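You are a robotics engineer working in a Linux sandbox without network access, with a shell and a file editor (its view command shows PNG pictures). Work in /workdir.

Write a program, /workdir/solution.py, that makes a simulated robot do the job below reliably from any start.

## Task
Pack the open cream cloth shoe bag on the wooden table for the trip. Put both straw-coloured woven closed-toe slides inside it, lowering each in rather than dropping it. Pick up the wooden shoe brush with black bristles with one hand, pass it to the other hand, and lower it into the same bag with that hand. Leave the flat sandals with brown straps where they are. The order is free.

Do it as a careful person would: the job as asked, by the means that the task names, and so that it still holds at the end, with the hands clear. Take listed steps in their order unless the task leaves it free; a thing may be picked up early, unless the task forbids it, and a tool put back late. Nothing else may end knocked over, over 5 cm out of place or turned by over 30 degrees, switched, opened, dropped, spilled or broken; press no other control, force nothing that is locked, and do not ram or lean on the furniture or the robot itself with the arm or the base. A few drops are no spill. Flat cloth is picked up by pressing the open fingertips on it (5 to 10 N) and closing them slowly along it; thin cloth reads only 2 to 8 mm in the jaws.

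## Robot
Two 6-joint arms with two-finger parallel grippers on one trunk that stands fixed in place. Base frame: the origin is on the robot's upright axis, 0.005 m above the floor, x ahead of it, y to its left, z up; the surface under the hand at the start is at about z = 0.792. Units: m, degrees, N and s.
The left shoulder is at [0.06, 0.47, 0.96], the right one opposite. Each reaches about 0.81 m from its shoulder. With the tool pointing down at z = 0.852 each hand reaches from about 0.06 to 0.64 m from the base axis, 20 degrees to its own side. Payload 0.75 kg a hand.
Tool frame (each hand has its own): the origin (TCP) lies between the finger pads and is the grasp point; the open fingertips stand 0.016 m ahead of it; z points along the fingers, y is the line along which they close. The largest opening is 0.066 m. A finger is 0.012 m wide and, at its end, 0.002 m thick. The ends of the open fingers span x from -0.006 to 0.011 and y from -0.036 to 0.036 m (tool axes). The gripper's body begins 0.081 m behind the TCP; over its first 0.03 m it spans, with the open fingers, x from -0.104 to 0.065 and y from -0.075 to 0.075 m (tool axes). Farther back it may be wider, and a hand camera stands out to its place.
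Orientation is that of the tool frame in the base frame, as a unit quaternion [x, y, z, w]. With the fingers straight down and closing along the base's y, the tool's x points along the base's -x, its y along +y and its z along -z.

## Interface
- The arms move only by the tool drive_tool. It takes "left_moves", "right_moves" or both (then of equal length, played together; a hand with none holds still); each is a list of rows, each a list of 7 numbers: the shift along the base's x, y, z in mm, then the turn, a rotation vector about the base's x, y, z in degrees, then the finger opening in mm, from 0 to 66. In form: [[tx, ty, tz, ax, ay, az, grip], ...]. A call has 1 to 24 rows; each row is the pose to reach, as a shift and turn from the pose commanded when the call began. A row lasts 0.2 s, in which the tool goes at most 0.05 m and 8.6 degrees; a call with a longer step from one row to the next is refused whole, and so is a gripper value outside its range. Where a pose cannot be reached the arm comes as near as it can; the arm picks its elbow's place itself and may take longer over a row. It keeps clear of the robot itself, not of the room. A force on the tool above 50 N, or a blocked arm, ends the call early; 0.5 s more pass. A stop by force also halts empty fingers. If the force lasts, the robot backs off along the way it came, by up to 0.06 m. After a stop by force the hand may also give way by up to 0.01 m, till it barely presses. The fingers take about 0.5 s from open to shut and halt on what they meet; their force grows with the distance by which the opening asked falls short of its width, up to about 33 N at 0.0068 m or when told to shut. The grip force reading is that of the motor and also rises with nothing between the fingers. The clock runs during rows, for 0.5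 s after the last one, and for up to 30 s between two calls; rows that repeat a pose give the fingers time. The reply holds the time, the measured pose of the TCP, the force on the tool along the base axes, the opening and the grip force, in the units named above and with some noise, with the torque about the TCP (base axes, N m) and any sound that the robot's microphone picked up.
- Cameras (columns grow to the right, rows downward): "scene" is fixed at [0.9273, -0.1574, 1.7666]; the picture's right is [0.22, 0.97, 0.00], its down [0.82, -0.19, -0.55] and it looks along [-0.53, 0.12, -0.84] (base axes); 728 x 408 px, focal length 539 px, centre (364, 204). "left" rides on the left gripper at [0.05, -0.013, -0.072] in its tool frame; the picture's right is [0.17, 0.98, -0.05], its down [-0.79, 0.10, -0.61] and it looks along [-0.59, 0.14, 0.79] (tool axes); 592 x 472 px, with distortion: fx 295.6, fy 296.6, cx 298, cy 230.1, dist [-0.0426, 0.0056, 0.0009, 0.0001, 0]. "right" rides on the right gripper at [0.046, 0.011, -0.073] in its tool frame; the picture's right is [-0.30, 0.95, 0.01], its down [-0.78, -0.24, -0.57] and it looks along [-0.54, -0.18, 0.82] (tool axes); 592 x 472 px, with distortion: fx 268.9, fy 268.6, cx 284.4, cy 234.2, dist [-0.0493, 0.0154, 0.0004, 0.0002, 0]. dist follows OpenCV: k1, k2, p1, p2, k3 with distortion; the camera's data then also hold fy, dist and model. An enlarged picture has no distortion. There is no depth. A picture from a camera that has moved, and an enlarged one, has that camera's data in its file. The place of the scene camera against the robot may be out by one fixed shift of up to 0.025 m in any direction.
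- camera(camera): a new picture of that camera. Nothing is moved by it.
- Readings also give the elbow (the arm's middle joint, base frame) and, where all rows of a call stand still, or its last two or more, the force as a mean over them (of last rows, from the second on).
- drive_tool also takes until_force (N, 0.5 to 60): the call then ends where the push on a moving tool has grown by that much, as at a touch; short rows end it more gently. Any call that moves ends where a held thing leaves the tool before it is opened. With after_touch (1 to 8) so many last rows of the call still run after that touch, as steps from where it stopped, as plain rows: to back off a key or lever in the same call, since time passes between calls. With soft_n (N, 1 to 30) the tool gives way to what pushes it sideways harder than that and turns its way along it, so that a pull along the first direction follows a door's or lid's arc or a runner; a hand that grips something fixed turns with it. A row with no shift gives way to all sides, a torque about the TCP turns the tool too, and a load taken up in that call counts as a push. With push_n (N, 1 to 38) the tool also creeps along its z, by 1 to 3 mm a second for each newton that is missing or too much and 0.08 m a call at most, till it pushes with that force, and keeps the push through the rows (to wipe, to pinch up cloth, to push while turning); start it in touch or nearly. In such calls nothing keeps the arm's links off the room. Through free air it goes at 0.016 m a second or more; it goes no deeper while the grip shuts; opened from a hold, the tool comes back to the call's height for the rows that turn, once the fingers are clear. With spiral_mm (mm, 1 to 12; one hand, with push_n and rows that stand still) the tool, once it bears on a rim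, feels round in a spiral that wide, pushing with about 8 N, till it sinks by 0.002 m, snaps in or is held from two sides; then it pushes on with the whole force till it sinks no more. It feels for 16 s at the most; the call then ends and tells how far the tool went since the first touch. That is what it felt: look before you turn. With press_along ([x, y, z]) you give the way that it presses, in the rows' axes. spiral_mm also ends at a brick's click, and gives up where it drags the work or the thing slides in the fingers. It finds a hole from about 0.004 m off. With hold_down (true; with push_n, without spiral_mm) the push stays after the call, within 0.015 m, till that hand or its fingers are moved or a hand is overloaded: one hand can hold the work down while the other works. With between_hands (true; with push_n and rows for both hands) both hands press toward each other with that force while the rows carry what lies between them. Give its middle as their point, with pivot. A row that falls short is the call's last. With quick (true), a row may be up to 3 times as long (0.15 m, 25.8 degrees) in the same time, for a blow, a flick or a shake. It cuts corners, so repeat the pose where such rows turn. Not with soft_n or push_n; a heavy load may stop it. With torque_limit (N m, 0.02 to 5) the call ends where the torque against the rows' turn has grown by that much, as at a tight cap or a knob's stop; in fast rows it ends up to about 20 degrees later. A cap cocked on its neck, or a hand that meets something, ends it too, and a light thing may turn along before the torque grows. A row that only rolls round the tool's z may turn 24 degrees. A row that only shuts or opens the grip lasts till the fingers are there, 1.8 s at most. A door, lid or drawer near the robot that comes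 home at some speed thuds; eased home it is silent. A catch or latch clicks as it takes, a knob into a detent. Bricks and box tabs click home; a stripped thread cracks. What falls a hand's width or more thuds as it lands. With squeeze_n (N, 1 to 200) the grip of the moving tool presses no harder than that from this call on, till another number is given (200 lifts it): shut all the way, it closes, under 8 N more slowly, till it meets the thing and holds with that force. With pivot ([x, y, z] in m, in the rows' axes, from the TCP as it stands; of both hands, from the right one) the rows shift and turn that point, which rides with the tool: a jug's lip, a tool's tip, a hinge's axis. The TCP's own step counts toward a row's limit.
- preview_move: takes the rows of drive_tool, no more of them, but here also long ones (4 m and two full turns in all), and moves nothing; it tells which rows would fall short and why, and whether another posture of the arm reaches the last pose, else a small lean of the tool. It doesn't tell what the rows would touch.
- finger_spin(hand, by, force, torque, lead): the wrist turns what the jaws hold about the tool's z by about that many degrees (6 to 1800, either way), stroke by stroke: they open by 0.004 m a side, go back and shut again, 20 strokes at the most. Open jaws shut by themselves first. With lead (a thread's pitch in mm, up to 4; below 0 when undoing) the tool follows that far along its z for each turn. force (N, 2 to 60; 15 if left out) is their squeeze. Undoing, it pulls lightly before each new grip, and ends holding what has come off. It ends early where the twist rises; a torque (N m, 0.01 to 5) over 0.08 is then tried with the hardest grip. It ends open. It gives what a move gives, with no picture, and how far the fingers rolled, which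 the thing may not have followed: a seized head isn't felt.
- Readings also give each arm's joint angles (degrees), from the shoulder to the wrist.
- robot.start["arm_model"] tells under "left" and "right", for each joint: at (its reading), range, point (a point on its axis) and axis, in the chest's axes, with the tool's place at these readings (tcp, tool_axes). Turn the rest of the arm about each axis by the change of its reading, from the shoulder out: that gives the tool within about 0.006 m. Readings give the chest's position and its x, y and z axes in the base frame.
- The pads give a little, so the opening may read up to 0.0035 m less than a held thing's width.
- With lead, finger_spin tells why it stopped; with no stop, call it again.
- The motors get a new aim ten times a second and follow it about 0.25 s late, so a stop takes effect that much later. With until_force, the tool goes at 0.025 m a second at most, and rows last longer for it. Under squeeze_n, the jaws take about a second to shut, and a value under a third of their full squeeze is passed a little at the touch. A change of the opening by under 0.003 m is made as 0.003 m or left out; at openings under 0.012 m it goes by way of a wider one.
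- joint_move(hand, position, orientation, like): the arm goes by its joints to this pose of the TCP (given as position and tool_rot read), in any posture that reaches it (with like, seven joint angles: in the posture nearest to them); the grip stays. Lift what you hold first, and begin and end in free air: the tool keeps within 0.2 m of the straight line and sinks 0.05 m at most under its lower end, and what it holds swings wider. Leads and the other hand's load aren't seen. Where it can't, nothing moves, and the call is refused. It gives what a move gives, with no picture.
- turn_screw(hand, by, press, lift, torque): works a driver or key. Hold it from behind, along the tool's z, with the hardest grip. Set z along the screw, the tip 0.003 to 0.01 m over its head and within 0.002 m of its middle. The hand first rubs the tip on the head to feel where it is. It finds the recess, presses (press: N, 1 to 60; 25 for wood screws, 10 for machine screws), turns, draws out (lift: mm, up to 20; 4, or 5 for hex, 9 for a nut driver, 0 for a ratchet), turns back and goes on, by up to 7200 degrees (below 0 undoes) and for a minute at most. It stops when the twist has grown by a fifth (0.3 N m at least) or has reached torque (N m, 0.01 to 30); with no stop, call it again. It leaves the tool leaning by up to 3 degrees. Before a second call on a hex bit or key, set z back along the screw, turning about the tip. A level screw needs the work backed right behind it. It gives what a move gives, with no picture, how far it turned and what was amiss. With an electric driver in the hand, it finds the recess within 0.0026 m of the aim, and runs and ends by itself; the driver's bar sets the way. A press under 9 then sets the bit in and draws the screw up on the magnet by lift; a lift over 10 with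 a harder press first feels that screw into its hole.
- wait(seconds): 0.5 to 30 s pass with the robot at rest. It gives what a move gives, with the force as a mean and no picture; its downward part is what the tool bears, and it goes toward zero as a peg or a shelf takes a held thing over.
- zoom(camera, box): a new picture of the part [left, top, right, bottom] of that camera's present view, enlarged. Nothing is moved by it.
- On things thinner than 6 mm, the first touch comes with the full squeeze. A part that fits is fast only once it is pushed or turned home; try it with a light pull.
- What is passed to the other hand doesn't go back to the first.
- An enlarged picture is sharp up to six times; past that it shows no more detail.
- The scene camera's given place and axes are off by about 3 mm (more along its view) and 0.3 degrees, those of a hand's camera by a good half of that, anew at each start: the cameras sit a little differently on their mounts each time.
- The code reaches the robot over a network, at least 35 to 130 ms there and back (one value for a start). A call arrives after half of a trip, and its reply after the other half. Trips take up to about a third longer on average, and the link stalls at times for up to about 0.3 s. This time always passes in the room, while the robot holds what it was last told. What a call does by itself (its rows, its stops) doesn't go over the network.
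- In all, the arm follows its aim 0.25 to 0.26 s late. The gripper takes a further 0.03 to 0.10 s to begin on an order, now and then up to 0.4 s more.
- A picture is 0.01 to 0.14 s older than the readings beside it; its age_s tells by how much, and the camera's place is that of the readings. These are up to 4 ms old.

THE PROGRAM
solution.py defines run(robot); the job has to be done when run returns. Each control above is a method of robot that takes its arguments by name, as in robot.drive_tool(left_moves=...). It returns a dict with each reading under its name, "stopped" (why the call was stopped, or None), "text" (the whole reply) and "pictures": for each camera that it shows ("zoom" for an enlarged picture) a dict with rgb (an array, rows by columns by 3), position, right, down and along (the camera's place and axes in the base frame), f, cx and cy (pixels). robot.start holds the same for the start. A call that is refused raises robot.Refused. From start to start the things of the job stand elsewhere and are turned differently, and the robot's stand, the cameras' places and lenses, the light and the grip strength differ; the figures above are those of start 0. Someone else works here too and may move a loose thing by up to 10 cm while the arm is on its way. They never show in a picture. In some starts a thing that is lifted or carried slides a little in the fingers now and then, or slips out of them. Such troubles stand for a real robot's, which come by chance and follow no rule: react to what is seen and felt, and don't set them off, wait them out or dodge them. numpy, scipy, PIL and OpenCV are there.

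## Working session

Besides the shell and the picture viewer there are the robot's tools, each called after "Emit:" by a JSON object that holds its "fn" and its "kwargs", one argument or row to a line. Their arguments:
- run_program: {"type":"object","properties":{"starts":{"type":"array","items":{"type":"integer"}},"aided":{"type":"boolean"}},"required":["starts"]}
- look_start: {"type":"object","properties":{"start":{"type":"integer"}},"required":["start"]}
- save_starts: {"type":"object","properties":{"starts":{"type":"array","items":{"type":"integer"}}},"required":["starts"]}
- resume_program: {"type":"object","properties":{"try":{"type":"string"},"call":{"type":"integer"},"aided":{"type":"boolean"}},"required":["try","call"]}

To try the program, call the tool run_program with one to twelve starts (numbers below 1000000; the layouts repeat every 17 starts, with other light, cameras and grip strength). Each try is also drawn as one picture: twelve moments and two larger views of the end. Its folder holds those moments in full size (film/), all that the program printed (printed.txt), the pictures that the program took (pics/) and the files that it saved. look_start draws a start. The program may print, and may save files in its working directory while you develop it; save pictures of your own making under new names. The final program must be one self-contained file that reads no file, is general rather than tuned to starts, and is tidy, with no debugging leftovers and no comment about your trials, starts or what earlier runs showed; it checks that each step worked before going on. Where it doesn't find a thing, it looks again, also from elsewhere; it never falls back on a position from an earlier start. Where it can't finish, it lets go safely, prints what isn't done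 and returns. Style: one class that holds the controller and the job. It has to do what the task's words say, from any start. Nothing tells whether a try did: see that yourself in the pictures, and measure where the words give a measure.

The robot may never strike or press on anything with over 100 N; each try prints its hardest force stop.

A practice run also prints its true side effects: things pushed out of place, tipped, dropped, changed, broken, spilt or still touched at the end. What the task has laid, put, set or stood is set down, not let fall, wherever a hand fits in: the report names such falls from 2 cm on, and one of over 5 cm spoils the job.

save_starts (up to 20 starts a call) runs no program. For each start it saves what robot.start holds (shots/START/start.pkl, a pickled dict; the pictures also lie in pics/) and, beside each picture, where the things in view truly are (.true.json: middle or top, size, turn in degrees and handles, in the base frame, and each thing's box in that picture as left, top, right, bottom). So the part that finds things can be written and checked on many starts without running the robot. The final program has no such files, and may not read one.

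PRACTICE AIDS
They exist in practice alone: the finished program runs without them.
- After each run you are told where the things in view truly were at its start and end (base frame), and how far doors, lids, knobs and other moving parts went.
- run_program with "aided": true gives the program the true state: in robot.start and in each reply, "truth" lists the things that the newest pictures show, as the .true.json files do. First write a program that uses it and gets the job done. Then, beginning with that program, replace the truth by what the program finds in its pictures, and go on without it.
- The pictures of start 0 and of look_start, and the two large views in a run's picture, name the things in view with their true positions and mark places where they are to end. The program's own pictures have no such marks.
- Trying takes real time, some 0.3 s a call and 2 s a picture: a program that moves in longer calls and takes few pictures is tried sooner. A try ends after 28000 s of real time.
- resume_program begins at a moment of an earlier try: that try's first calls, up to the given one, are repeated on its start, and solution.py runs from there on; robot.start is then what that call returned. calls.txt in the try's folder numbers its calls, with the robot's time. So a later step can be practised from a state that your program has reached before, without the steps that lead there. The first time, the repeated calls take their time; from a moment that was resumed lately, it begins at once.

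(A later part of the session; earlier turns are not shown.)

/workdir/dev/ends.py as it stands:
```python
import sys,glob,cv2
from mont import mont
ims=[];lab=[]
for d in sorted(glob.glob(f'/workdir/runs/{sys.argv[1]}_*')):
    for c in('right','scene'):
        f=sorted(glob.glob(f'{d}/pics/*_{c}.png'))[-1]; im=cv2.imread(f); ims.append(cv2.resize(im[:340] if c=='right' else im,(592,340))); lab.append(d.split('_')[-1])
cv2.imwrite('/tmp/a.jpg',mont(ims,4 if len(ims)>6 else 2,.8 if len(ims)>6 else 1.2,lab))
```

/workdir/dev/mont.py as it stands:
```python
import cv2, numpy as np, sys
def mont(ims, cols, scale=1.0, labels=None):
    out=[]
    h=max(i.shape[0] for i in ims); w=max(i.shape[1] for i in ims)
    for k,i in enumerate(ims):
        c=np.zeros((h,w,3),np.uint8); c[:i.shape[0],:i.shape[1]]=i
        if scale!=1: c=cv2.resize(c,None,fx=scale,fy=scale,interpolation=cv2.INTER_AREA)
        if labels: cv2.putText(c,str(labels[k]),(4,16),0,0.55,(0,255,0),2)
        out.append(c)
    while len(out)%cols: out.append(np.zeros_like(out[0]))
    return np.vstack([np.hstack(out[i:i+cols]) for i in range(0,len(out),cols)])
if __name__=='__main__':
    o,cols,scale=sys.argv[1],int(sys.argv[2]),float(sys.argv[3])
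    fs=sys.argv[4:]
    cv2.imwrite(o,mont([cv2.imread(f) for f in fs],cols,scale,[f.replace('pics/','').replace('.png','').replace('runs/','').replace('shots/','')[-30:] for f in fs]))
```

Emit:
{"fn": "run_program", "kwargs": {
  "starts": [1,8,9],
  "aided": true
}}

```text
start 1: the program ran to its end; ended at 324 s after 179 calls; force stops 0; side effects: shoe brush was dropped, not set down; shoe brush was let fall 10 cm into its place; picture: runs/016_start1/film.png
truly, at the start (base frame, m): left woven slide middle [0.316, -0.109, 0.77], turned -33.0 degrees; shoe bag middle [0.569, -0.05, 0.771]; right woven slide middle [0.32, 0.059, 0.77], turned 170.0 degrees; shoe brush middle [0.497, 0.3, 0.758], turned -152.0 degrees
truly, at the end (base frame, m): left woven slide middle [0.618, -0.138, 0.77], turned 92.0 degrees; shoe bag middle [0.569, -0.05, 0.771]; right woven slide middle [0.529, -0.142, 0.77], turned 92.0 degrees; shoe brush middle [0.444, 0.156, 0.759], turned 179.0 degrees
truly, parts that move: wash case lid turns from 0 (shut) to 110 (open) degrees: -0 at the start, -0 to -0 on the way, -0 at the end
packing the brush: the brush is not in the left hand
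packing the brush: no brush is seen on the table
packing the brush: no brush is seen on the table
packing the brush: no brush is seen on the table
Not done: packing the brush

start 8: the program ran to its end; ended at 320 s after 173 calls; force stops 0; side effects: none; picture: runs/016_start8/film.png
truly, at the start (base frame, m): left woven slide middle [0.431, -0.422, 0.837], turned -78.0 degrees; shoe bag middle [0.724, -0.156, 0.841]; right woven slide middle [0.44, -0.124, 0.837], turned -103.0 degrees; shoe brush middle [0.597, 0.23, 0.827], turned 59.0 degrees
truly, at the end (base frame, m): left woven slide middle [0.785, -0.252, 0.837], turned 92.0 degrees; shoe bag middle [0.721, -0.163, 0.841]; right woven slide middle [0.685, -0.262, 0.837], turned 95.0 degrees; shoe brush middle [0.751, -0.351, 0.85], turned -7.0 degrees
truly, parts that move: wash case lid turns from 0 (shut) to 110 (open) degrees: -0 at the start, -0 to -0 on the way, -0 at the end

start 9: the program ran to its end; ended at 345 s after 191 calls; force stops 0; side effects: none; picture: runs/016_start9/film.png
truly, at the start (base frame, m): left woven slide middle [0.45, -0.285, 0.821], turned 5.0 degrees; shoe bag middle [0.695, -0.122, 0.825]; right woven slide middle [0.444, 0.172, 0.821], turned -79.0 degrees; shoe brush middle [0.657, 0.212, 0.809], turned 26.0 degrees
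truly, at the end (base frame, m): left woven slide middle [0.762, -0.203, 0.821], turned 91.0 degrees; shoe bag middle [0.697, -0.123, 0.824]; right woven slide middle [0.659, -0.22, 0.821], turned 95.0 degrees; shoe brush middle [0.72, -0.314, 0.83], turned 20.0 degrees
truly, parts that move: wash case lid turns from 0 (shut) to 110 (open) degrees: -0 at the start, -0 to -0 on the way, -0 at the end
```

View /workdir/runs/016_start1/film.png

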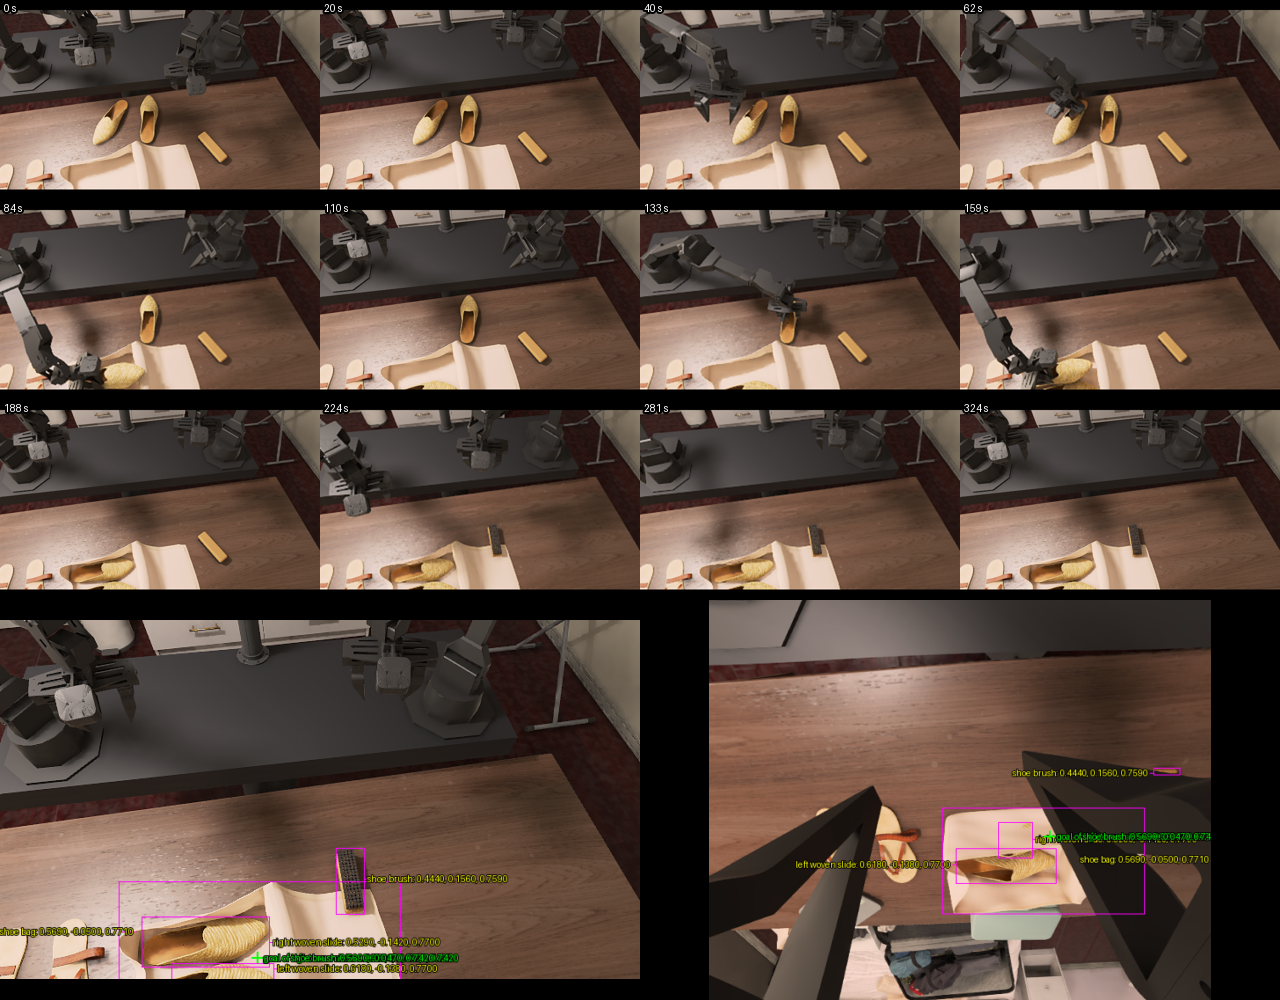

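```bash
cd /workdir && python dev/ends.py 016; grep -v "^      err" runs/016_start1/trace.txt | cut -c1-230 | sed -n '/pack_brush/,$p' | head -90
```

```text
pack_brush 0
take_brush
search brush
look_from_scene
   #108 camera {'camera': 'scene'} [('left wo', [0.618, -0.138, 0.77], 92.0, 0), ('right w', [0.529, -0.142, 0.77], 92.0, 0), ('shoe br', [0.497, 0.3, 0.758], -152.0, 0)]
look left
   #109 camera {'camera': 'left'} [('left wo', [0.618, -0.138, 0.77], 92.0, 0), ('right w', [0.529, -0.142, 0.77], 92.0, 0), ('shoe br', [0.497, 0.3, 0.758], -152.0, 0)]
align left .
  -> True 239 [ 4.2  0.8 -2. ] [ 2.  5. -5.]
look right
   #110 camera {'camera': 'right'} [('left wo', [0.618, -0.138, 0.77], 92.0, 0), ('right w', [0.529, -0.142, 0.77], 92.0, 0), ('shoe br', [0.497, 0.3, 0.758], -152.0, 0)]
align right .
  -> True 248 [1.  1.1 3. ] [-2. -0.  3.]
  -> brush[0.491, 0.294, 0.745, 27.855, 0.0, 0.0, 0.136, 0.041, 0.04] s1.00
pick left brush[0.491, 0.294, 0.745, 27.855, 0.0, 0.0, 0.136, 0.041, 0.04] s1.00 .
   #111 l t 193.8 [0.3412, 0.2228, 0.8766] F [-5.7, 9.8, 2.9] gap 0.066 q [60, 14, 0, 118, -45, 56, 119]   
look left
   #112 camera {'camera': 'left'} [('left wo', [0.618, -0.138, 0.77], 92.0, 0), ('right w', [0.529, -0.142, 0.77], 92.0, 0), ('shoe br', [0.497, 0.3, 0.758], -152.0, 0)]
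align left .
  -> True 197 [ 3.7  0.2 -4.2] [ 7. -2.  8.]
follow brush[0.491, 0.294, 0.745, 27.855, 0.0, 0.0, 0.136, 0.041, 0.04] s1.00 . .
  -> brush[0.49, 0.294, 0.745, 27.622, 0.0, 0.0, 0.136, 0.041, 0.04] s1.00
   #113 l t 195.8 [0.4094, 0.2582, 0.8241] F [-8.5, 7.1, 4.9] gap 0.066 q [48, 23, 0, 117, -55, 46, 123]   
look left
   #114 camera {'camera': 'left'} [('left wo', [0.618, -0.138, 0.77], 92.0, 0), ('right w', [0.529, -0.142, 0.77], 92.0, 0), ('shoe br', [0.497, 0.3, 0.758], -152.0, 0)]
align left .
  -> True 168 [ 3.4  0.2 -4.5] [ 7. -6.  8.]
follow brush[0.49, 0.294, 0.745, 27.622, 0.0, 0.0, 0.136, 0.041, 0.04] s1.00 . .
  -> brush[0.491, 0.294, 0.745, 28.058, 0.0, 0.0, 0.136, 0.041, 0.04] s1.00
close_on left brush[0.491, 0.294, 0.745, 28.058, 0.0, 0.0, 0.136, 0.041, 0.04] s1.00 .
   #115 l t 197.8 [0.4344, 0.275, 0.7938] F [-7.2, 6.1, 5.9] gap 0.066 q [43, 28, 0, 116, -60, 42, 125]   
   #116 l t 199.6 [0.4532, 0.2835, 0.7667] F [-8.7, 5.9, 5.7] gap 0.066 q [41, 34, 0, 113, -65, 39, 128]   
   #117 l t 201.0 [0.4548, 0.2827, 0.7664] F [-7.1, 5.5, 5.1] gap 0.04 q [40, 34, 0, 113, -65, 39, 129]   
pass_brush
free_spot
  -> [0.28  0.    0.745]
   #118 l t 204.2 [0.4552, 0.2826, 0.931] F [-0.3, 0.8, -0.3] gap 0.0 q [40, 12, 0, 108, -44, 54, 99] stopped in row 11 (left hand): the held thing left the tool; the commanded pose is now the measured one  
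osition: [0.0001, -0.0001, 0.96] | chest axes: [[1.0, 0.0, 0.0], [0.0, 1.0, 0.0], [0.0, 0.0, 1.0]] | stopped in row 11 (left hand): the held thing left the tool; the commanded pose is now the measured one
recover
   #119 l t 205.6 [0.4552, 0.2826, 0.931] F [-0.5, 0.0, 0.2] gap 0.025 q [40, 12, 0, 108, -44, 54, 99]   
   #120 l t 207.0 [0.4544, 0.2833, 0.9454] F [0.6, 0.8, -9.0] gap 0.025 q [40, 11, 0, 106, -42, 57, 95]   
   #121 l t 210.0 [0.2246, 0.2451, 1.0657] F [2.3, -0.6, -8.3] gap 0.0657 q [51, -16, 0, 106, 4, 90, 46]   
   #122 r t 211.2 [0.2217, -0.2325, 1.0742] F [0.1, -1.7, -1.6] gap 0.066 q [56, -12, 0, 100, 0, 94, 47]   
pack_brush 1
take_brush
search brush
look_from_scene
   #123 camera {'camera': 'scene'} [('left wo', [0.618, -0.138, 0.77], 92.0, 0), ('right w', [0.529, -0.142, 0.77], 92.0, 0), ('shoe br', [0.444, 0.156, 0.759], 179.0, 179)]
look left
   #124 camera {'camera': 'left'} [('left wo', [0.618, -0.138, 0.77], 92.0, 0), ('right w', [0.529, -0.142, 0.77], 92.0, 0), ('shoe br', [0.444, 0.156, 0.759], 179.0, 179)]
align left .
  -> True 237 [ 4.1  0.8 -2.1] [ 2.  5. -5.]
look right
   #125 camera {'camera': 'right'} [('left wo', [0.618, -0.138, 0.77], 92.0, 0), ('right w', [0.529, -0.142, 0.77], 92.0, 0), ('shoe br', [0.444, 0.156, 0.759], 179.0, 179)]
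align right .
  -> True 256 [1.  1.1 3. ] [-2. -0.  3.]
   #126 l t 216.1 [0.3766, 0.2194, 1.0617] F [-12.9, 8.8, -8.4] gap 0.0657 q [36, 9, 0, 79, 5, 93, 28]   
look left
   #127 camera {'camera': 'left'} [('left wo', [0.618, -0.138, 0.77], 92.0, 0), ('right w', [0.529, -0.142, 0.77], 92.0, 0), ('shoe br', [0.444, 0.156, 0.759], 179.0, 179)]
align left .
  -> True 265 [ 4.   0.6 -1.9] [-1. -0. -4.]
   #128 r t 218.8 [0.3863, -0.2193, 1.0514] F [-15.0, -11.2, -7.5] gap 0.066 q [38, 10, 0, 78, -1, 92, 30]   
look right
   #129 camera {'camera': 'right'} [('left wo', [0.618, -0.138, 0.77], 92.0, 0), ('right w', [0.529, -0.142, 0.77], 92.0, 0), ('shoe br', [0.444, 0.156, 0.759], 179.0, 179)]
align right .
  -> True 277 [0.7 1.3 3. ] [-4.  3.  3.]
   #130 l t 223.5 [0.299, 0.1187, 1.0692] F [-9.8, 13.5, -9.4] gap 0.0657 q [54, 13, 0, 72, 4, 95, 44]   
look left
   #131 camera {'camera': 'left'} [('left wo', [0.618, -0.138, 0.77], 92.0, 0), ('right w', [0.529, -0.142, 0.77], 92.0, 0), ('shoe br', [0.444, 0.156, 0.759], 179.0, 179)]
align left .
  -> True 257 [ 4.1  0.7 -1.7] [ 1.  2. -5.]
   #132 r t 225.8 [0.3034, -0.1165, 1.0617] F [-10.2, -17.6, -9.8] gap 0.066 q [56, 13, 0, 73, -1, 93, 47]   
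look right
   #133 camera {'camera': 'right'} [('left wo', [0.618, -0.138, 0.77], 92.0, 0), ('right w', [0.529, -0.142, 0.77], 92.0, 0), ('shoe br', [0.444, 0.156, 0.759], 179.0, 179)]
align right .
  -> True 265 [0.7 1.2 3. ] [-3.  0.  4.]
   #134 l t 232.5 [0.2955, 0.4185, 1.0741] F [11.9, -3.3, 4.2] gap 0.0657 q [9, -23, 0, 111, 4, 91, 0]   
look left
   #135 camera {'camera': 'left'} [('left wo', [0.618, -0.138, 0.77], 92.0, 0), ('right w', [0.529, -0.142, 0.77], 92.0, 0), ('shoe br', [0.444, 0.156, 0.759], 179.0, 179)]
align left .
  -> True 239 [ 3.8  0.5 -1.8] [-1. -0. -4.]
   #136 r t 236.4 [0.3003, -0.4204, 1.0652] F [13.1, 4.0, 4.7] gap 0.066 q [12, -23, 0, 112, 0, 89, 4]   
look right
   #137 camera {'camera': 'right'} [('left wo', [0.618, -0.138, 0.77], 92.0, 0), ('right w', [0.529, -0.142, 0.77], 92.0, 0), ('shoe br', [0.444, 0.156, 0.759], 179.0, 179)]
align right .
  -> True 232 [0.4 1.5 3.1] [-3.  5.  1.]
   #138 l t 243.1 [0.2183, 0.2356, 1.0657] F [-4.8, 9.2, -5.6] gap 0.0657 q [54, -14, 0, 104, 3, 90, 44]   
   #139 r t 245.4 [0.2224, -0.2381, 1.0597] F [-6.4, -11.5, -6.1] gap 0.066 q [56, -14, 0, 106, -1, 89, 47]   
recover
   #140 l t 246.6 [0.2185, 0.2351, 1.0656] F [-5.6, 9.6, -6.8] gap 0.0657 q [54, -14, 0, 104, 3, 90, 44]   
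```

View /tmp/a.jpg

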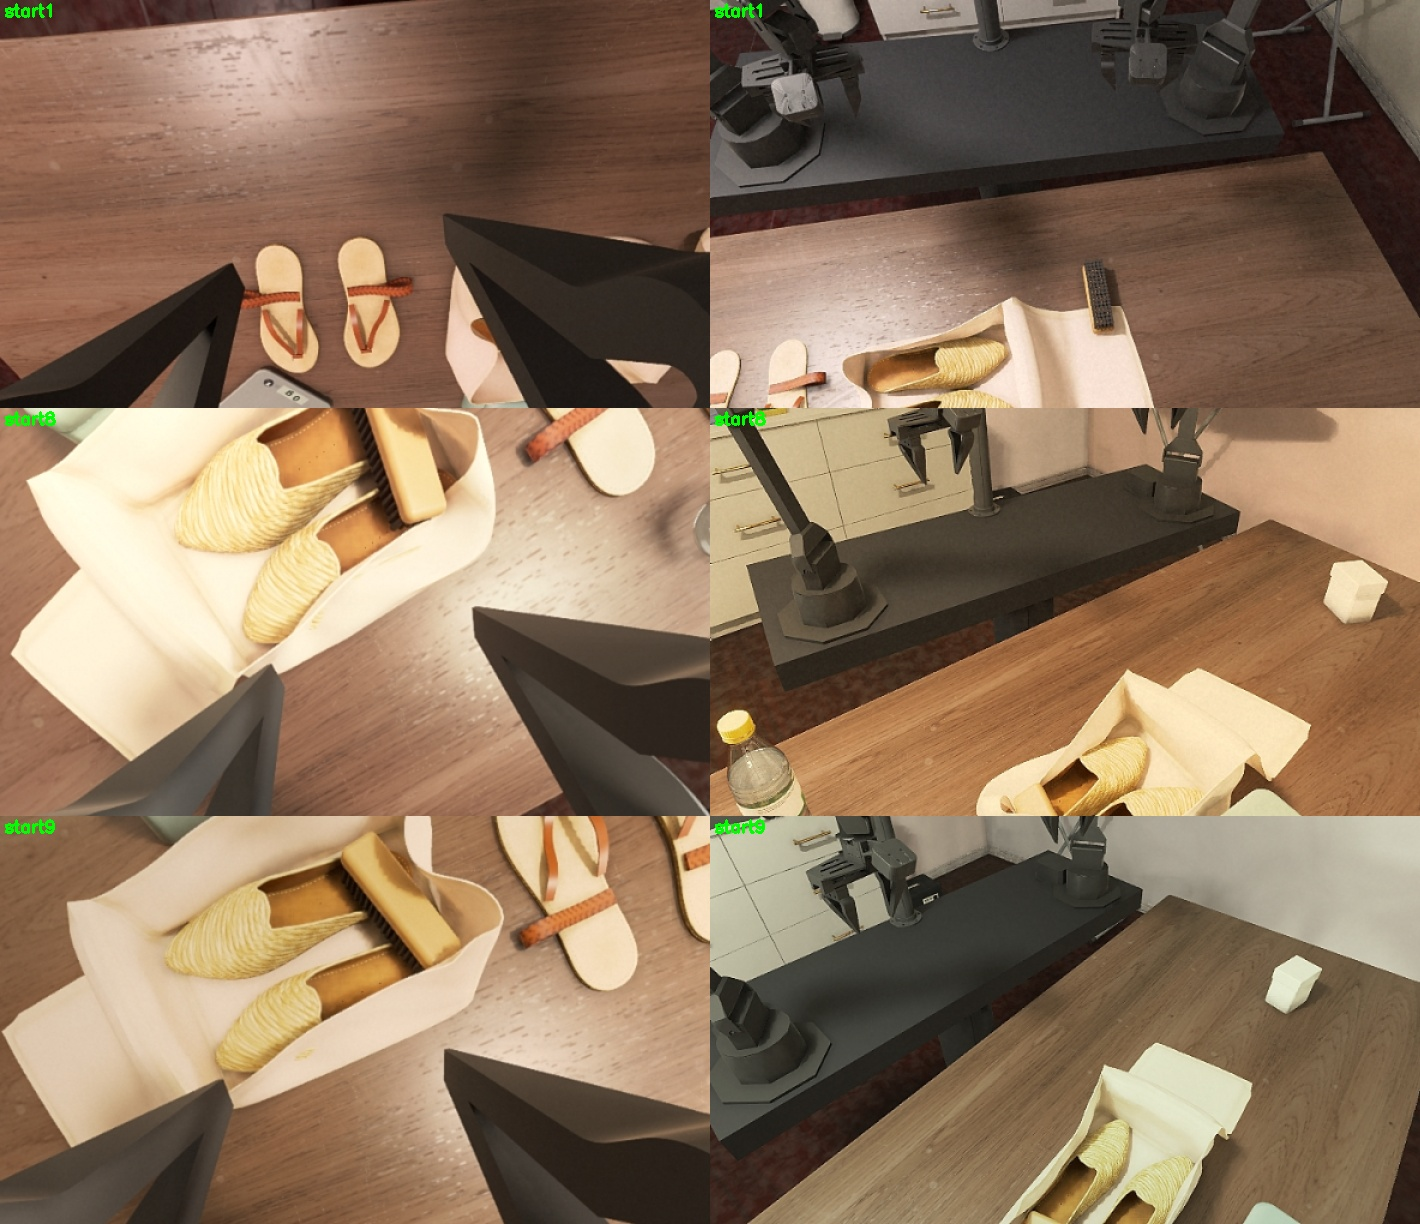

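```bash
cd /workdir && cat dev/d8.py; sed -n 1,60p dev/shape.py; ls runs/016_start1/pics | tail -50 | tr '\n' ' '
```

```text
from shape import *
ims=[]
for d in sorted(glob.glob('/workdir/runs/01[15]_*')):
    R=pickle.load(open(d+'/views.pkl','rb')); z=R['table']; V=R['views']
    for a,b in zip(V,V[1:]):
        if 'right' in a.held and b.name=='scene' and a.held['right'][6]>.2:
            st=a.held['right']; n=min(('left woven slide','right woven slide'),key=lambda n:np.linalg.norm(b.T[n]['centre']-st[:3])); t=b.T[n]
            for v in(a,b): grade_colours(v,z,v.wood)
            th=moved(make_thing('slide',SLIDE,straw,st[6:],z),[],0,1 if n[0]=='l' else -1); th.state=st
            print(d[-11:],n[0],'TRUE',t['centre'],t['yaw'],t['tilt'],'pred',placed(st,[0,0,.5]).round(3),st[3:6].round())
            for vs in([a],[b],[a,b]):
                f=fit(th,vs,(.012,.012,.012,8,10,6,0,0,0),(.035,.025,.015,.008,.005)); print('     ',placed(f.state,[0,0,.5]).round(3),f.state[3:6].round(),round(f.score,2))
            u=project(b,st[:3]); ims+=[draw(a,[f]),cv2.resize(cv2.getRectSubPix(draw(b,[f]),(237,189),tuple(map(float,u))),(592,472))]
cv2.imwrite('/tmp/a.jpg',mont(ims,4,.6))
from cal1 import *
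from mont import mont
def loadcal(d):
    vs,z=pickle.load(open(d+'/cal.pkl','rb'))
    for v in vs: grade_colours(v,z,v.wood)
    return vs,z
def draw(v,things,im=None):
    im=v.rgb[...,::-1].copy() if im is None else im
    for t in things: cv2.drawContours(im,cv2.findContours(silhouette(v,t)[0],cv2.RETR_LIST,cv2.CHAIN_APPROX_NONE)[0],-1,(255,0,0),1)
    return im
U=np.array([-.5,-.48,-.44,-.38,-.25,-.12,-.05,-.02,.1,.22,.33,.42,.48,.5])
w=np.array([.15,.38,.56,.64,.66,.7,.75,.78,.96,.97,.76,.48,.22,.06])/2
P0=np.array([0*w,w,[.22,.22,.22,.22,.2,.16,.12,.1,.08,.08,.08,.1,.12,.14],[.3,.3,.3,.33,.55,.78,.88,1,.88,.7,.55,.45,.33,.25]]).T
def mesh(P,e=(.55,.1)):
    u=-0.5*np.cos(np.linspace(0,np.pi,49)); c,w,b,h=PchipInterpolator(U,P)(u).T[...,None]
    t=np.linspace(0,np.pi,21); p=np.interp(u,[-.3,-.02],[e[1],e[0]])[:,None]
    y=np.sign(np.cos(t))*np.abs(np.cos(t).round(6))**p; z=np.sin(t)
    return np.stack(np.broadcast_arrays(u[:,None],c+w*y,b+(h-b)*z),-1)
if __name__=='__main__':
    D=[]
    for d in sorted(glob.glob('/workdir/runs/00[89]_*')):
        vs,z=loadcal(d)
        for n,sg in(('left woven slide',1),('right woven slide',-1)):
            t=[v for v in vs if v.name=='scene'][-1].T[n]
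            V=[v for v in vs if (v.tag.endswith(n) or v.tag=='survey') and getattr(v,'ok',v.name=='zoom') and n in v.T and np.allclose(v.T[n]['centre'],t['centre'],atol=.003)]
            V=[SimpleNamespace(rgb=v.rgb,lens=v.lens,dist=v.dist,eye=v.eye,axes=v.axes,clear=v.clear,S=straw(v).astype(np.float16),tag=v.tag) for v in V]
            th=make_thing(None,[*t['centre'][:2],z],t['yaw'],t['size']); D.append([th,sg,V,th.state.copy()])
    P=P0.copy(); e=np.array([.7,.15]); look=lambda v:v.S.astype(np.float32)
    for it,s in enumerate((.015,.012,.008,.006,.005,.005)):
        M=mesh(P,e); E=[]
        for k in D:
            k[0].mesh=M*[1,k[1],1]; k[0]=fit(k[0],k[2],look,[.003,.003,0,1,0,0,0,0],[s]) if it else k[0]
            for v in k[2]:
                ed=find_edges(v,k[0],look(v),s); F=k[0].mesh.reshape(-1,3)
                if len(ed[0]): E.append((k,v,ed,((ed[0][:,None]-F)**2).sum(-1).argmin(1)))
        def res(x):
            Q=x[:-2].reshape(P.shape); F=mesh(Q,x[-2:]).reshape(-1,3)
            r=np.concatenate([edge_gaps(v,k[0].state,(F[i]*[1,k[1],1],)+ed[1:])*(ed[3]>.06) for k,v,ed,i in E])*4/s
            return np.r_[r/(1+r*r)**.33,(Q-P0).ravel()*30,np.diff(Q-P0,2,axis=0).ravel()*60]
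        x=least_squares(res,np.r_[P.ravel(),e],max_nfev=4).x; P=x[:-2].reshape(P.shape); e=x[-2:]
        print(it,res(x).std()*s/4,e,np.mean([k[0].score for k in D]))
    print(np.c_[U,P].round(3)); pickle.dump((P,e),open('slide.pkl','wb'))
    dd=np.array([np.r_[turn('z',-k[3][3]).apply(k[0].state[:3]-k[3][:3])[:2]*1000*[1,k[1]],(k[0].state[3]-k[3][3])*k[1]] for k in D]); print(dd.mean(0),dd.std(0))
    cv2.imwrite('/tmp/a.jpg',mont([draw(v,[k[0]])[:400,:600] for k in D[8:32:5] for v in k[2][-3:]][:12],4,0.75))
150_right.json 150_right.png 152_left.json 152_left.png 154_right.json 154_right.png 157_left.json 157_left.png 159_right.json 159_right.png 161_left.json 161_left.png 164_right.json 164_right.png 169_scene.json 169_scene.png 170_left.json 170_left.png 171_right.json 171_right.png 173_left.json 173_left.png 175_right.json 175_right.png 177_left.json 177_left.png 180_right.json 180_right.png 182_left.json 182_left.png 184_right.json 184_right.png 190_scene.json 190_scene.png 191_left.json 191_left.png 192_right.json 192_right.png 194_left.json 194_left.png 196_right.json 196_right.png 198_left.json 198_left.png 201_right.json 201_right.png 203_left.json 203_left.png 205_right.json 205_right.png 
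```

```bash
cd /workdir && for s in 1 8 9; do echo == $s; grep -E "^(pack_|carry|follow|inspect|let_go|close_on|  -> (slide|brush)|      err)|zoom" runs/016_start$s/trace.txt | sed -n '/pack_slide/,$p' | cut -c1-210 | sed -e "s/{'camera'.*\]} //" | awk 'NR<=105'; done 2>&1 | head -230
```

```text
== 1
pack_slide 0 2
  -> slide[0.317, 0.057, 0.745, 169.81, 0.0, 0.0, 0.24, 0.082, 0.061] s1.00 slide[0.313, -0.109, 0.745, 326.337, 0.0, 0.0, 0.241, 0.082, 0.06] s0.98
      err [-3. -3. -9.] tilt 16 [-1. -0.  0.]
follow slide[0.313, -0.109, 0.745, 326.337, 0.0, 0.0, 0.241, 0.082, 0.06] s0.98 . .
  -> slide[0.314, -0.11, 0.745, 326.603, 0.0, 0.0, 0.241, 0.082, 0.06] s1.00
      err [ 0. -3. -0.] tilt 16 [-1.  0. -1.]
follow slide[0.314, -0.11, 0.745, 326.603, 0.0, 0.0, 0.241, 0.082, 0.06] s1.00 . .
  -> slide[0.314, -0.11, 0.745, 326.597, 0.0, 0.0, 0.241, 0.082, 0.06] s1.00
close_on right slide[0.314, -0.11, 0.745, 326.597, 0.0, 0.0, 0.241, 0.082, 0.06] s1.00 .
      err [ 1. -1. -0.] tilt 15 [ 0. -0.  0.]
      err [ 0. -0.  0.] tilt 15 [0. 0. 0.]
      err [ 0.  2. -3.] tilt 15 
      err [-2.  1.  2.] tilt 14 
carry right [ 0.346 -0.143  0.905] .
      err [-1. -2. -3.] tilt 13 [-1.  2. -0.]
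  -> slide[0.344, -0.146, 0.903, 91.49, 0.82, 1.753, 0.241, 0.082, 0.06] s1.00
   #44 zoom [('left wo', [0.346, -0.147, 0.925], 92.0, 2), ('right w', [0.32, 0.059, 0.77], 170.0, 0), ('shoe br', [0.497, 0.3, 0.758], -152.0, 0)]
inspect_slide
      err [ 2.  4. -0.] tilt 40 [-1.  2.  0.]
follow slide[0.341, -0.147, 0.9, 91.628, 1.614, 4.3, 0.241, 0.082, 0.06] s0.91 . .
  -> slide[0.34, -0.147, 0.899, 91.71, 2.062, 4.985, 0.241, 0.082, 0.06] s0.86
carry right [ 0.588 -0.191  0.881] . .
      err [  1.   0. -11.] tilt 33 [0. 0. 0.]
  -> slide[0.585, -0.076, 0.908, 91.532, -18.266, 0.199, 0.241, 0.082, 0.06] s0.86
   #49 zoom [('left wo', [0.589, -0.082, 0.926], 92.0, 16), ('right w', [0.32, 0.059, 0.77], 170.0, 0), ('shoe br', [0.497, 0.3, 0.758], -152.0, 0)]
carry right [ 0.588 -0.199  0.804] . .
      err [ -4.  -2. -12.] tilt 38 [-1.  1.  0.]
  -> slide[0.58, -0.092, 0.843, 90.967, -24.213, 1.485, 0.241, 0.082, 0.06] s0.86
   #51 zoom [('left wo', [0.584, -0.1, 0.861], 92.0, 22), ('right w', [0.32, 0.059, 0.77], 170.0, 0), ('shoe br', [0.497, 0.3, 0.758], -152.0, 0)]
carry right [ 0.589 -0.256  0.777] . .
      err [0. 1. 4.] tilt 38 [1. 0. 0.]
  -> slide[0.587, -0.143, 0.826, 91.592, -22.943, 0.032, 0.241, 0.082, 0.06] s0.86
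   #53 zoom [('left wo', [0.59, -0.149, 0.845], 93.0, 21), ('right w', [0.32, 0.059, 0.77], 170.0, 0), ('shoe br', [0.497, 0.3, 0.758], -152.0, 0)]
carry right [ 0.593 -0.261  0.768] . .
      err [-1.  4.  9.] tilt 28 [ 0. -1.  1.]
  -> slide[0.589, -0.14, 0.799, 92.728, -11.31, -1.138, 0.241, 0.082, 0.06] s0.86
   #55 zoom [('left wo', [0.592, -0.142, 0.819], 93.0, 10), ('right w', [0.32, 0.059, 0.77], 170.0, 0), ('shoe br', [0.497, 0.3, 0.758], -152.0, 0)]
carry right [ 0.612 -0.26   0.745] . .
      err [2. 0. 4.] tilt 19 [ 0. -0. -0.]
  -> slide[0.611, -0.14, 0.75, 91.36, -0.07, -1.497, 0.241, 0.082, 0.06] s0.86
   #57 zoom [('left wo', [0.614, -0.138, 0.772], 92.0, 2), ('right w', [0.32, 0.059, 0.77], 170.0, 0), ('shoe br', [0.497, 0.3, 0.758], -152.0, 0)]
let_go right
      err [ 2. -4. -9.] tilt 18 
  -> slide[0.611, -0.14, 0.75, 91.36, -0.07, -1.497, 0.241, 0.082, 0.06] s0.86
      err [5. 2. 2.] tilt 21 
      err [-1.  4. 14.] tilt 29 [1. 4. 2.]
      err [-0.  0. 13.] tilt 4 [-3.  2. -0.]
      err [ 1. -6. -2.] tilt 2 [ 2. -0. -1.]
pack_slide 0 1
  -> slide[0.318, 0.057, 0.745, 169.708, 0.0, 0.0, 0.24, 0.082, 0.06] s0.99
      err [  4.  -8. -18.] tilt 13 [ 3. -1. -1.]
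follow slide[0.318, 0.057, 0.745, 169.708, 0.0, 0.0, 0.24, 0.082, 0.06] s0.99 . .
  -> slide[0.316, 0.057, 0.745, 170.193, 0.0, 0.0, 0.24, 0.082, 0.06] s1.00
      err [-6.  2.  3.] tilt 13 [ 1. -1.  1.]
follow slide[0.316, 0.057, 0.745, 170.193, 0.0, 0.0, 0.24, 0.082, 0.06] s1.00 . .
  -> slide[0.315, 0.058, 0.745, 170.379, 0.0, 0.0, 0.24, 0.082, 0.06] s1.00
close_on right slide[0.315, 0.058, 0.745, 170.379, 0.0, 0.0, 0.24, 0.082, 0.06] s1.00 .
      err [-2. -3. -4.] tilt 12 [-0.  0.  0.]
      err [2. 1. 0.] tilt 12 [-0. -0.  0.]
      err [-0.  3. -6.] tilt 19 
      err [-1. -4. 15.] tilt 20 
carry right [ 0.346 -0.143  0.905] .
      err [-1.  3.  2.] tilt 10 [-3. -1.  1.]
  -> slide[0.345, -0.143, 0.906, 92.183, 2.843, -0.644, 0.24, 0.082, 0.06] s1.00
   #83 zoom [('left wo', [0.615, -0.138, 0.77], 92.0, 0), ('right w', [0.352, -0.137, 0.925], 91.0, 13), ('shoe br', [0.497, 0.3, 0.758], -152.0, 0)]
inspect_slide
      err [-3.  4.  1.] tilt 40 [0. 0. 0.]
follow slide[0.347, -0.145, 0.901, 90.466, 11.261, 2.168, 0.24, 0.082, 0.06] s0.90 . .
  -> slide[0.346, -0.143, 0.9, 90.461, 12.692, 4.872, 0.24, 0.082, 0.06] s0.87
carry right [ 0.549 -0.192  0.881] . .
      err [ 3. -5. -6.] tilt 36 [-0.  0. -1.]
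  -> slide[0.549, -0.083, 0.912, 90.908, -17.708, 0.309, 0.24, 0.082, 0.06] s0.87
   #88 zoom [('left wo', [0.615, -0.138, 0.77], 92.0, 0), ('right w', [0.552, -0.09, 0.932], 92.0, 18), ('shoe br', [0.497, 0.3, 0.758], -152.0, 0)]
carry right [ 0.549 -0.2    0.804] . .
      err [-4.  0.  0.] tilt 42 [0. 0. 0.]
  -> slide[0.542, -0.092, 0.855, 91.819, -25.107, 0.157, 0.24, 0.082, 0.06] s0.87
   #90 zoom [('left wo', [0.615, -0.138, 0.77], 92.0, 0), ('right w', [0.545, -0.1, 0.874], 93.0, 26), ('shoe br', [0.497, 0.3, 0.758], -152.0, 0)]
carry right [ 0.551 -0.256  0.777] . .
      err [0. 1. 0.] tilt 40 [ 0.  0. -0.]
  -> slide[0.548, -0.145, 0.822, 91.482, -22.172, 0.019, 0.24, 0.082, 0.06] s0.87
   #92 zoom [('left wo', [0.615, -0.138, 0.77], 92.0, 0), ('right w', [0.552, -0.152, 0.842], 93.0, 23), ('shoe br', [0.497, 0.3, 0.758], -152.0, 0)]
carry right [ 0.547 -0.262  0.768] . .
      err [0. 3. 1.] tilt 30 [ 0. -0.  0.]
  -> slide[0.544, -0.141, 0.792, 91.659, -11.181, -0.239, 0.24, 0.082, 0.06] s0.87
   #94 zoom [('left wo', [0.615, -0.138, 0.77], 92.0, 0), ('right w', [0.548, -0.145, 0.813], 93.0, 11), ('shoe br', [0.497, 0.3, 0.758], -152.0, 0)]
carry right [ 0.527 -0.263  0.745] . .
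      err [ 1. -1.  3.] tilt 21 [ 0. -0. -0.]
  -> slide[0.525, -0.143, 0.749, 91.465, -0.379, -0.147, 0.24, 0.082, 0.06] s0.87
   #96 zoom [('left wo', [0.619, -0.138, 0.77], 92.0, 0), ('right w', [0.528, -0.142, 0.771], 92.0, 1), ('shoe br', [0.497, 0.3, 0.758], -152.0, 0)]
let_go right
      err [ 2. -3. -5.] tilt 21 
  -> slide[0.525, -0.143, 0.749, 91.465, -0.379, -0.147, 0.24, 0.082, 0.06] s0.87
      err [ 3.  2. -0.] tilt 21 
      err [2. 6. 9.] tilt 29 [1. 3. 2.]
      err [-1. -1. 11.] tilt 5 [-5.  2. -1.]
      err [ 1. -6. -1.] tilt 2 [ 2. -0. -1.]
pack_brush 0
  -> brush[0.491, 0.294, 0.745, 27.855, 0.0, 0.0, 0.136, 0.041, 0.04] s1.00
      err [-3.  6. -1.] tilt 40 [1. 0. 0.]
follow brush[0.491, 0.294, 0.745, 27.855, 0.0, 0.0, 0.136, 0.041, 0.04] s1.00 . .
  -> brush[0.49, 0.294, 0.745, 27.622, 0.0, 0.0, 0.136, 0.041, 0.04] s1.00
      err [ 1. -1.  1.] tilt 40 [-0. -0.  0.]
follow brush[0.49, 0.294, 0.745, 27.622, 0.0, 0.0, 0.136, 0.041, 0.04] s1.00 . .
  -> brush[0.491, 0.294, 0.745, 28.058, 0.0, 0.0, 0.136, 0.041, 0.04] s1.00
close_on left brush[0.491, 0.294, 0.745, 28.058, 0.0, 0.0, 0.136, 0.041, 0.04] s1.00 .
== 8
pack_slide 0 2
  -> slide[0.442, -0.12, 0.806, 256.743, 0.0, 0.0, 0.275, 0.094, 0.063] s0.76 slide[0.433, -0.414, 0.806, 281.998, 0.0, 0.0, 0.278, 0.096, 0.064] s0.61
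      err [-1. -5. -6.] tilt 16 [-1.  1.  0.]
follow slide[0.433, -0.414, 0.806, 281.998, 0.0, 0.0, 0.278, 0.096, 0.064] s0.61 . .
  -> slide[0.432, -0.413, 0.806, 281.909, 0.0, 0.0, 0.278, 0.096, 0.064] s0.78
      err [-3. -1.  0.] tilt 15 [-0.  0. -0.]
follow slide[0.432, -0.413, 0.806, 281.909, 0.0, 0.0, 0.278, 0.096, 0.064] s0.78 . .
  -> slide[0.431, -0.412, 0.806, 282.166, 0.0, 0.0, 0.278, 0.096, 0.064] s0.67
close_on right slide[0.431, -0.412, 0.806, 282.166, 0.0, 0.0, 0.278, 0.096, 0.064] s0.67 .
      err [-1. -2. -1.] tilt 15 [ 0. -0. -0.]
      err [0. 1. 0.] tilt 15 [ 0. -0.  0.]
      err [3. 1. 1.] tilt 14 
      err [-1.  3. -8.] tilt 15 
carry right [ 0.486 -0.265  0.966] .
      err [-3. -4. -5.] tilt 12 [-1.  3. -1.]
  -> slide[0.482, -0.27, 0.963, 94.906, 0.749, 3.3, 0.278, 0.096, 0.064] s0.67
   #45 zoom [('left wo', [0.486, -0.283, 0.996], 97.0, 4), ('right w', [0.44, -0.124, 0.837], -103.0, 0), ('shoe br', [0.597, 0.23, 0.827], 59.0, 0)]
inspect_slide
      err [  0.   1. -10.] tilt 39 [ 0.  1. -0.]
follow slide[0.486, -0.277, 0.965, 98.295, 0.571, 4.283, 0.278, 0.096, 0.064] s0.84 . .
  -> slide[0.485, -0.277, 0.964, 97.707, 0.128, 4.641, 0.278, 0.096, 0.064] s0.75
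carry right [ 0.758 -0.299  0.955] . .
      err [  1.   7. -12.] tilt 63 [ 1. -3.  0.]
  -> slide[0.749, -0.16, 1.014, 97.016, -18.154, -45.361, 0.278, 0.096, 0.064] s0.75
   #50 zoom [('left wo', [0.734, -0.184, 1.032], 97.0, 49), ('right w', [0.44, -0.124, 0.837], -103.0, 0), ('shoe br', [0.597, 0.23, 0.827], 59.0, 0)]
carry right [ 0.759 -0.308  0.871] . .
      err [ 1. -6.  1.] tilt 59 [ 1. -1. -1.]
  -> slide[0.75, -0.188, 0.955, 95.095, -25.441, -36.344, 0.278, 0.096, 0.064] s0.75
   #52 zoom [('left wo', [0.737, -0.214, 0.978], 95.0, 44), ('right w', [0.44, -0.124, 0.837], -103.0, 0), ('shoe br', [0.597, 0.23, 0.827], 59.0, 0)]
carry right [ 0.766 -0.376  0.841] . .
      err [-1.  0.  1.] tilt 55 [ 1. -2. -0.]
  -> slide[0.754, -0.247, 0.916, 96.497, -22.841, -33.446, 0.278, 0.096, 0.064] s0.75
   #54 zoom [('left wo', [0.741, -0.272, 0.942], 97.0, 41), ('right w', [0.44, -0.124, 0.837], -103.0, 0), ('shoe br', [0.597, 0.23, 0.827], 59.0, 0)]
carry right [ 0.771 -0.382  0.831] . .
      err [-2.  5.  0.] tilt 49 [ 0. -1.  1.]
  -> slide[0.755, -0.24, 0.879, 96.686, -11.395, -32.922, 0.278, 0.096, 0.064] s0.75
   #56 zoom [('left wo', [0.742, -0.26, 0.903], 96.0, 35), ('right w', [0.44, -0.124, 0.837], -103.0, 0), ('shoe br', [0.597, 0.23, 0.827], 59.0, 0)]
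carry right [ 0.792 -0.38   0.806] . .
      err [ 1.  0. 10.] tilt 52 [ 1. -0. -0.]
  -> slide[0.78, -0.24, 0.842, 95.4, -0.893, -39.576, 0.278, 0.096, 0.064] s0.75
   #58 zoom [('left wo', [0.765, -0.258, 0.859], 94.0, 40), ('right w', [0.44, -0.124, 0.837], -103.0, 0), ('shoe br', [0.597, 0.23, 0.827], 59.0, 0)]
let_go right
      err [ -1.  -5. -14.] tilt 50 
  -> slide[0.78, -0.24, 0.842, 95.4, -0.893, -39.576, 0.278, 0.096, 0.064] s0.75
      err [5. 2. 5.] tilt 51 
      err [ 2.  6. 19.] tilt 31 [2. 2. 3.]
      err [-3. -0. 12.] tilt 5 [-3.  3. -1.]
      err [2. 0. 7.] tilt 2 [-1. -1. -0.]
pack_slide 0 1
  -> slide[0.442, -0.12, 0.806, 256.511, 0.0, 0.0, 0.275, 0.094, 0.063] s0.71
      err [  2.  -6. -16.] tilt 11 [ 18. -18.  -0.]
follow slide[0.442, -0.12, 0.806, 256.511, 0.0, 0.0, 0.275, 0.094, 0.063] s0.71 . .
  -> slide[0.44, -0.118, 0.806, 257.798, 0.0, 0.0, 0.275, 0.094, 0.063] s0.92
      err [0. 1. 3.] tilt 6 [ 7. -6. -0.]
follow slide[0.44, -0.118, 0.806, 257.798, 0.0, 0.0, 0.275, 0.094, 0.063] s0.92 . .
  -> slide[0.439, -0.119, 0.806, 257.836, 0.0, 0.0, 0.275, 0.094, 0.063] s0.74
close_on right slide[0.439, -0.119, 0.806, 257.836, 0.0, 0.0, 0.275, 0.094, 0.063] s0.74 .
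      err [-3. -3. -4.] tilt 16 [-1.  1.  0.]
      err [-3.  1. -3.] tilt 16 [-1.  0.  0.]
      err [ 6.  7. 11.] tilt 6 
      err [ -1.  -6. -10.] tilt 8 
carry right [ 0.486 -0.265  0.966] .
      err [ 1. -1. -2.] tilt 10 [-3.  5.  0.]
  -> slide[0.484, -0.269, 0.967, 96.142, 2.595, 5.592, 0.275, 0.094, 0.063] s0.74
   #86 zoom [('left wo', [0.786, -0.252, 0.837], 92.0, 0), ('right w', [0.485, -0.27, 0.998], 96.0, 10), ('shoe br', [0.597, 0.23, 0.827], 59.0, 0)]
inspect_slide
      err [ -4.  -0. -13.] tilt 38 [ 1.  2. -0.]
follow slide[0.484, -0.267, 0.969, 98.388, 3.113, 11.232, 0.275, 0.094, 0.063] s0.89 . .
  -> slide[0.481, -0.265, 0.965, 97.003, 1.201, 10.988, 0.275, 0.094, 0.063] s0.79
carry right [ 0.715 -0.303  0.955] . .
      err [ 1.  2. -9.] tilt 53 [ 0. -2. -0.]
  -> slide[0.706, -0.171, 1.006, 96.018, -17.922, -29.297, 0.275, 0.094, 0.063] s0.79
   #91 zoom [('left wo', [0.786, -0.252, 0.837], 92.0, 0), ('right w', [0.693, -0.196, 1.027], 96.0, 35), ('shoe br', [0.597, 0.23, 0.827], 59.0, 0)]
carry right [ 0.716 -0.312  0.871] . .
      err [-0. -1.  2.] tilt 50 [ 1. -1. -1.]
  -> slide[0.705, -0.189, 0.943, 95.594, -25.514, -20.413, 0.275, 0.094, 0.063] s0.79
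   #93 zoom [('left wo', [0.786, -0.252, 0.837], 92.0, 0), ('right w', [0.696, -0.216, 0.969], 96.0, 33), ('shoe br', [0.597, 0.23, 0.827], 59.0, 0)]
carry right [ 0.723 -0.379  0.841] . .
      err [0. 0. 3.] tilt 46 [ 1. -1. -0.]
  -> slide[0.711, -0.251, 0.906, 96.122, -22.513, -17.456, 0.275, 0.094, 0.063] s0.79
   #95 zoom [('left wo', [0.786, -0.252, 0.837], 92.0, 0), ('right w', [0.703, -0.276, 0.934], 97.0, 29), ('shoe br', [0.597, 0.23, 0.827], 59.0, 0)]
carry right [ 0.719 -0.385  0.831] . .
      err [-5.  5. -4.] tilt 37 [0. 0. 1.]
  -> slide[0.701, -0.246, 0.864, 96.465, -11.402, -14.886, 0.275, 0.094, 0.063] s0.79
   #97 zoom [('left wo', [0.786, -0.252, 0.837], 92.0, 0), ('right w', [0.694, -0.265, 0.892], 96.0, 19), ('shoe br', [0.597, 0.23, 0.827], 59.0, 0)]
carry right [ 0.697 -0.387  0.806] . .
      err [ 2. -0.  5.] tilt 28 [ 0. -1.  0.]
  -> slide[0.686, -0.25, 0.818, 95.71, -0.164, -10.851, 0.275, 0.094, 0.063] s0.79
   #99 zoom [('left wo', [0.786, -0.252, 0.837], 92.0, 0), ('right w', [0.68, -0.262, 0.847], 95.0, 11), ('shoe br', [0.597, 0.23, 0.827], 59.0, 0)]
let_go right
      err [  1.  -4. -10.] tilt 27 
  -> slide[0.686, -0.25, 0.818, 95.71, -0.164, -10.851, 0.275, 0.094, 0.063] s0.79
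      err [ 4.  2. 17.] tilt 32 
      err [ 0.  5. -9.] tilt 29 [1. 4. 2.]
      err [-1.  2. 20.] tilt 4 [-3.  3. -1.]
      err [ 1. -1.  6.] tilt 2 [-1. -1. -0.]
pack_brush 0
  -> brush[0.594, 0.233, 0.806, 59.492, 0.0, 0.0, 0.149, 0.045, 0.043] s0.97
      err [ -3.   2. -18.] tilt 10 [-3. -9.  0.]
follow brush[0.594, 0.233, 0.806, 239.492, 0.0, 0.0, 0.149, 0.045, 0.043] s0.97 . .
  -> brush[0.594, 0.234, 0.806, 238.87, 0.0, 0.0, 0.149, 0.045, 0.043] s1.00
      err [-1.  1. -0.] tilt 6 [-1. -3.  0.]
follow brush[0.594, 0.234, 0.806, 238.87, 0.0, 0.0, 0.149, 0.045, 0.043] s1.00 . .
  -> brush[0.594, 0.234, 0.806, 238.906, 0.0, 0.0, 0.149, 0.045, 0.043] s1.00
close_on left brush[0.594, 0.234, 0.806, 238.906, 0.0, 0.0, 0.149, 0.045, 0.043] s1.00 .
== 9
pack_slide 0 2
  -> slide[0.447, 0.176, 0.789, 281.34, 0.0, 0.0, 0.289, 0.088, 0.064] s0.98 slide[0.454, -0.285, 0.789, 5.284, 0.0, 0.0, 0.29, 0.088, 0.063] s0.85
      err [-2. -5. -6.] tilt 14 [-0.  1. -0.]
follow slide[0.454, -0.285, 0.789, 5.284, 0.0, 0.0, 0.29, 0.088, 0.063] s0.85 . .
  -> slide[0.455, -0.284, 0.789, 5.301, 0.0, 0.0, 0.29, 0.088, 0.063] s0.79
      err [-2. -2. -0.] tilt 15 [-0. -0. -0.]
follow slide[0.455, -0.284, 0.789, 5.301, 0.0, 0.0, 0.29, 0.088, 0.063] s0.79 . .
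  -> slide[0.453, -0.284, 0.789, 5.395, 0.0, 0.0, 0.29, 0.088, 0.063] s0.79
close_on right slide[0.453, -0.284, 0.789, 5.395, 0.0, 0.0, 0.29, 0.088, 0.063] s0.79 .
      err [2. 2. 0.] tilt 15 [ 0. -0. -0.]
      err [-1. -0. -1.] tilt 15 [-0.  0.  0.]
      err [ 3. -1.  2.] tilt 15 
      err [-4.  3. -4.] tilt 15 
carry right [ 0.467 -0.232  0.949] .
      err [-0. -4. -1.] tilt 14 [ 0.  2. -1.]
  -> slide[0.466, -0.235, 0.95, 93.744, -0.343, 1.555, 0.29, 0.088, 0.063] s0.79
   #43 zoom [('left wo', [0.467, -0.23, 0.977], 92.0, 9), ('right w', [0.444, 0.172, 0.821], -79.0, 0), ('shoe br', [0.657, 0.212, 0.809], 26.0, 0)]
```

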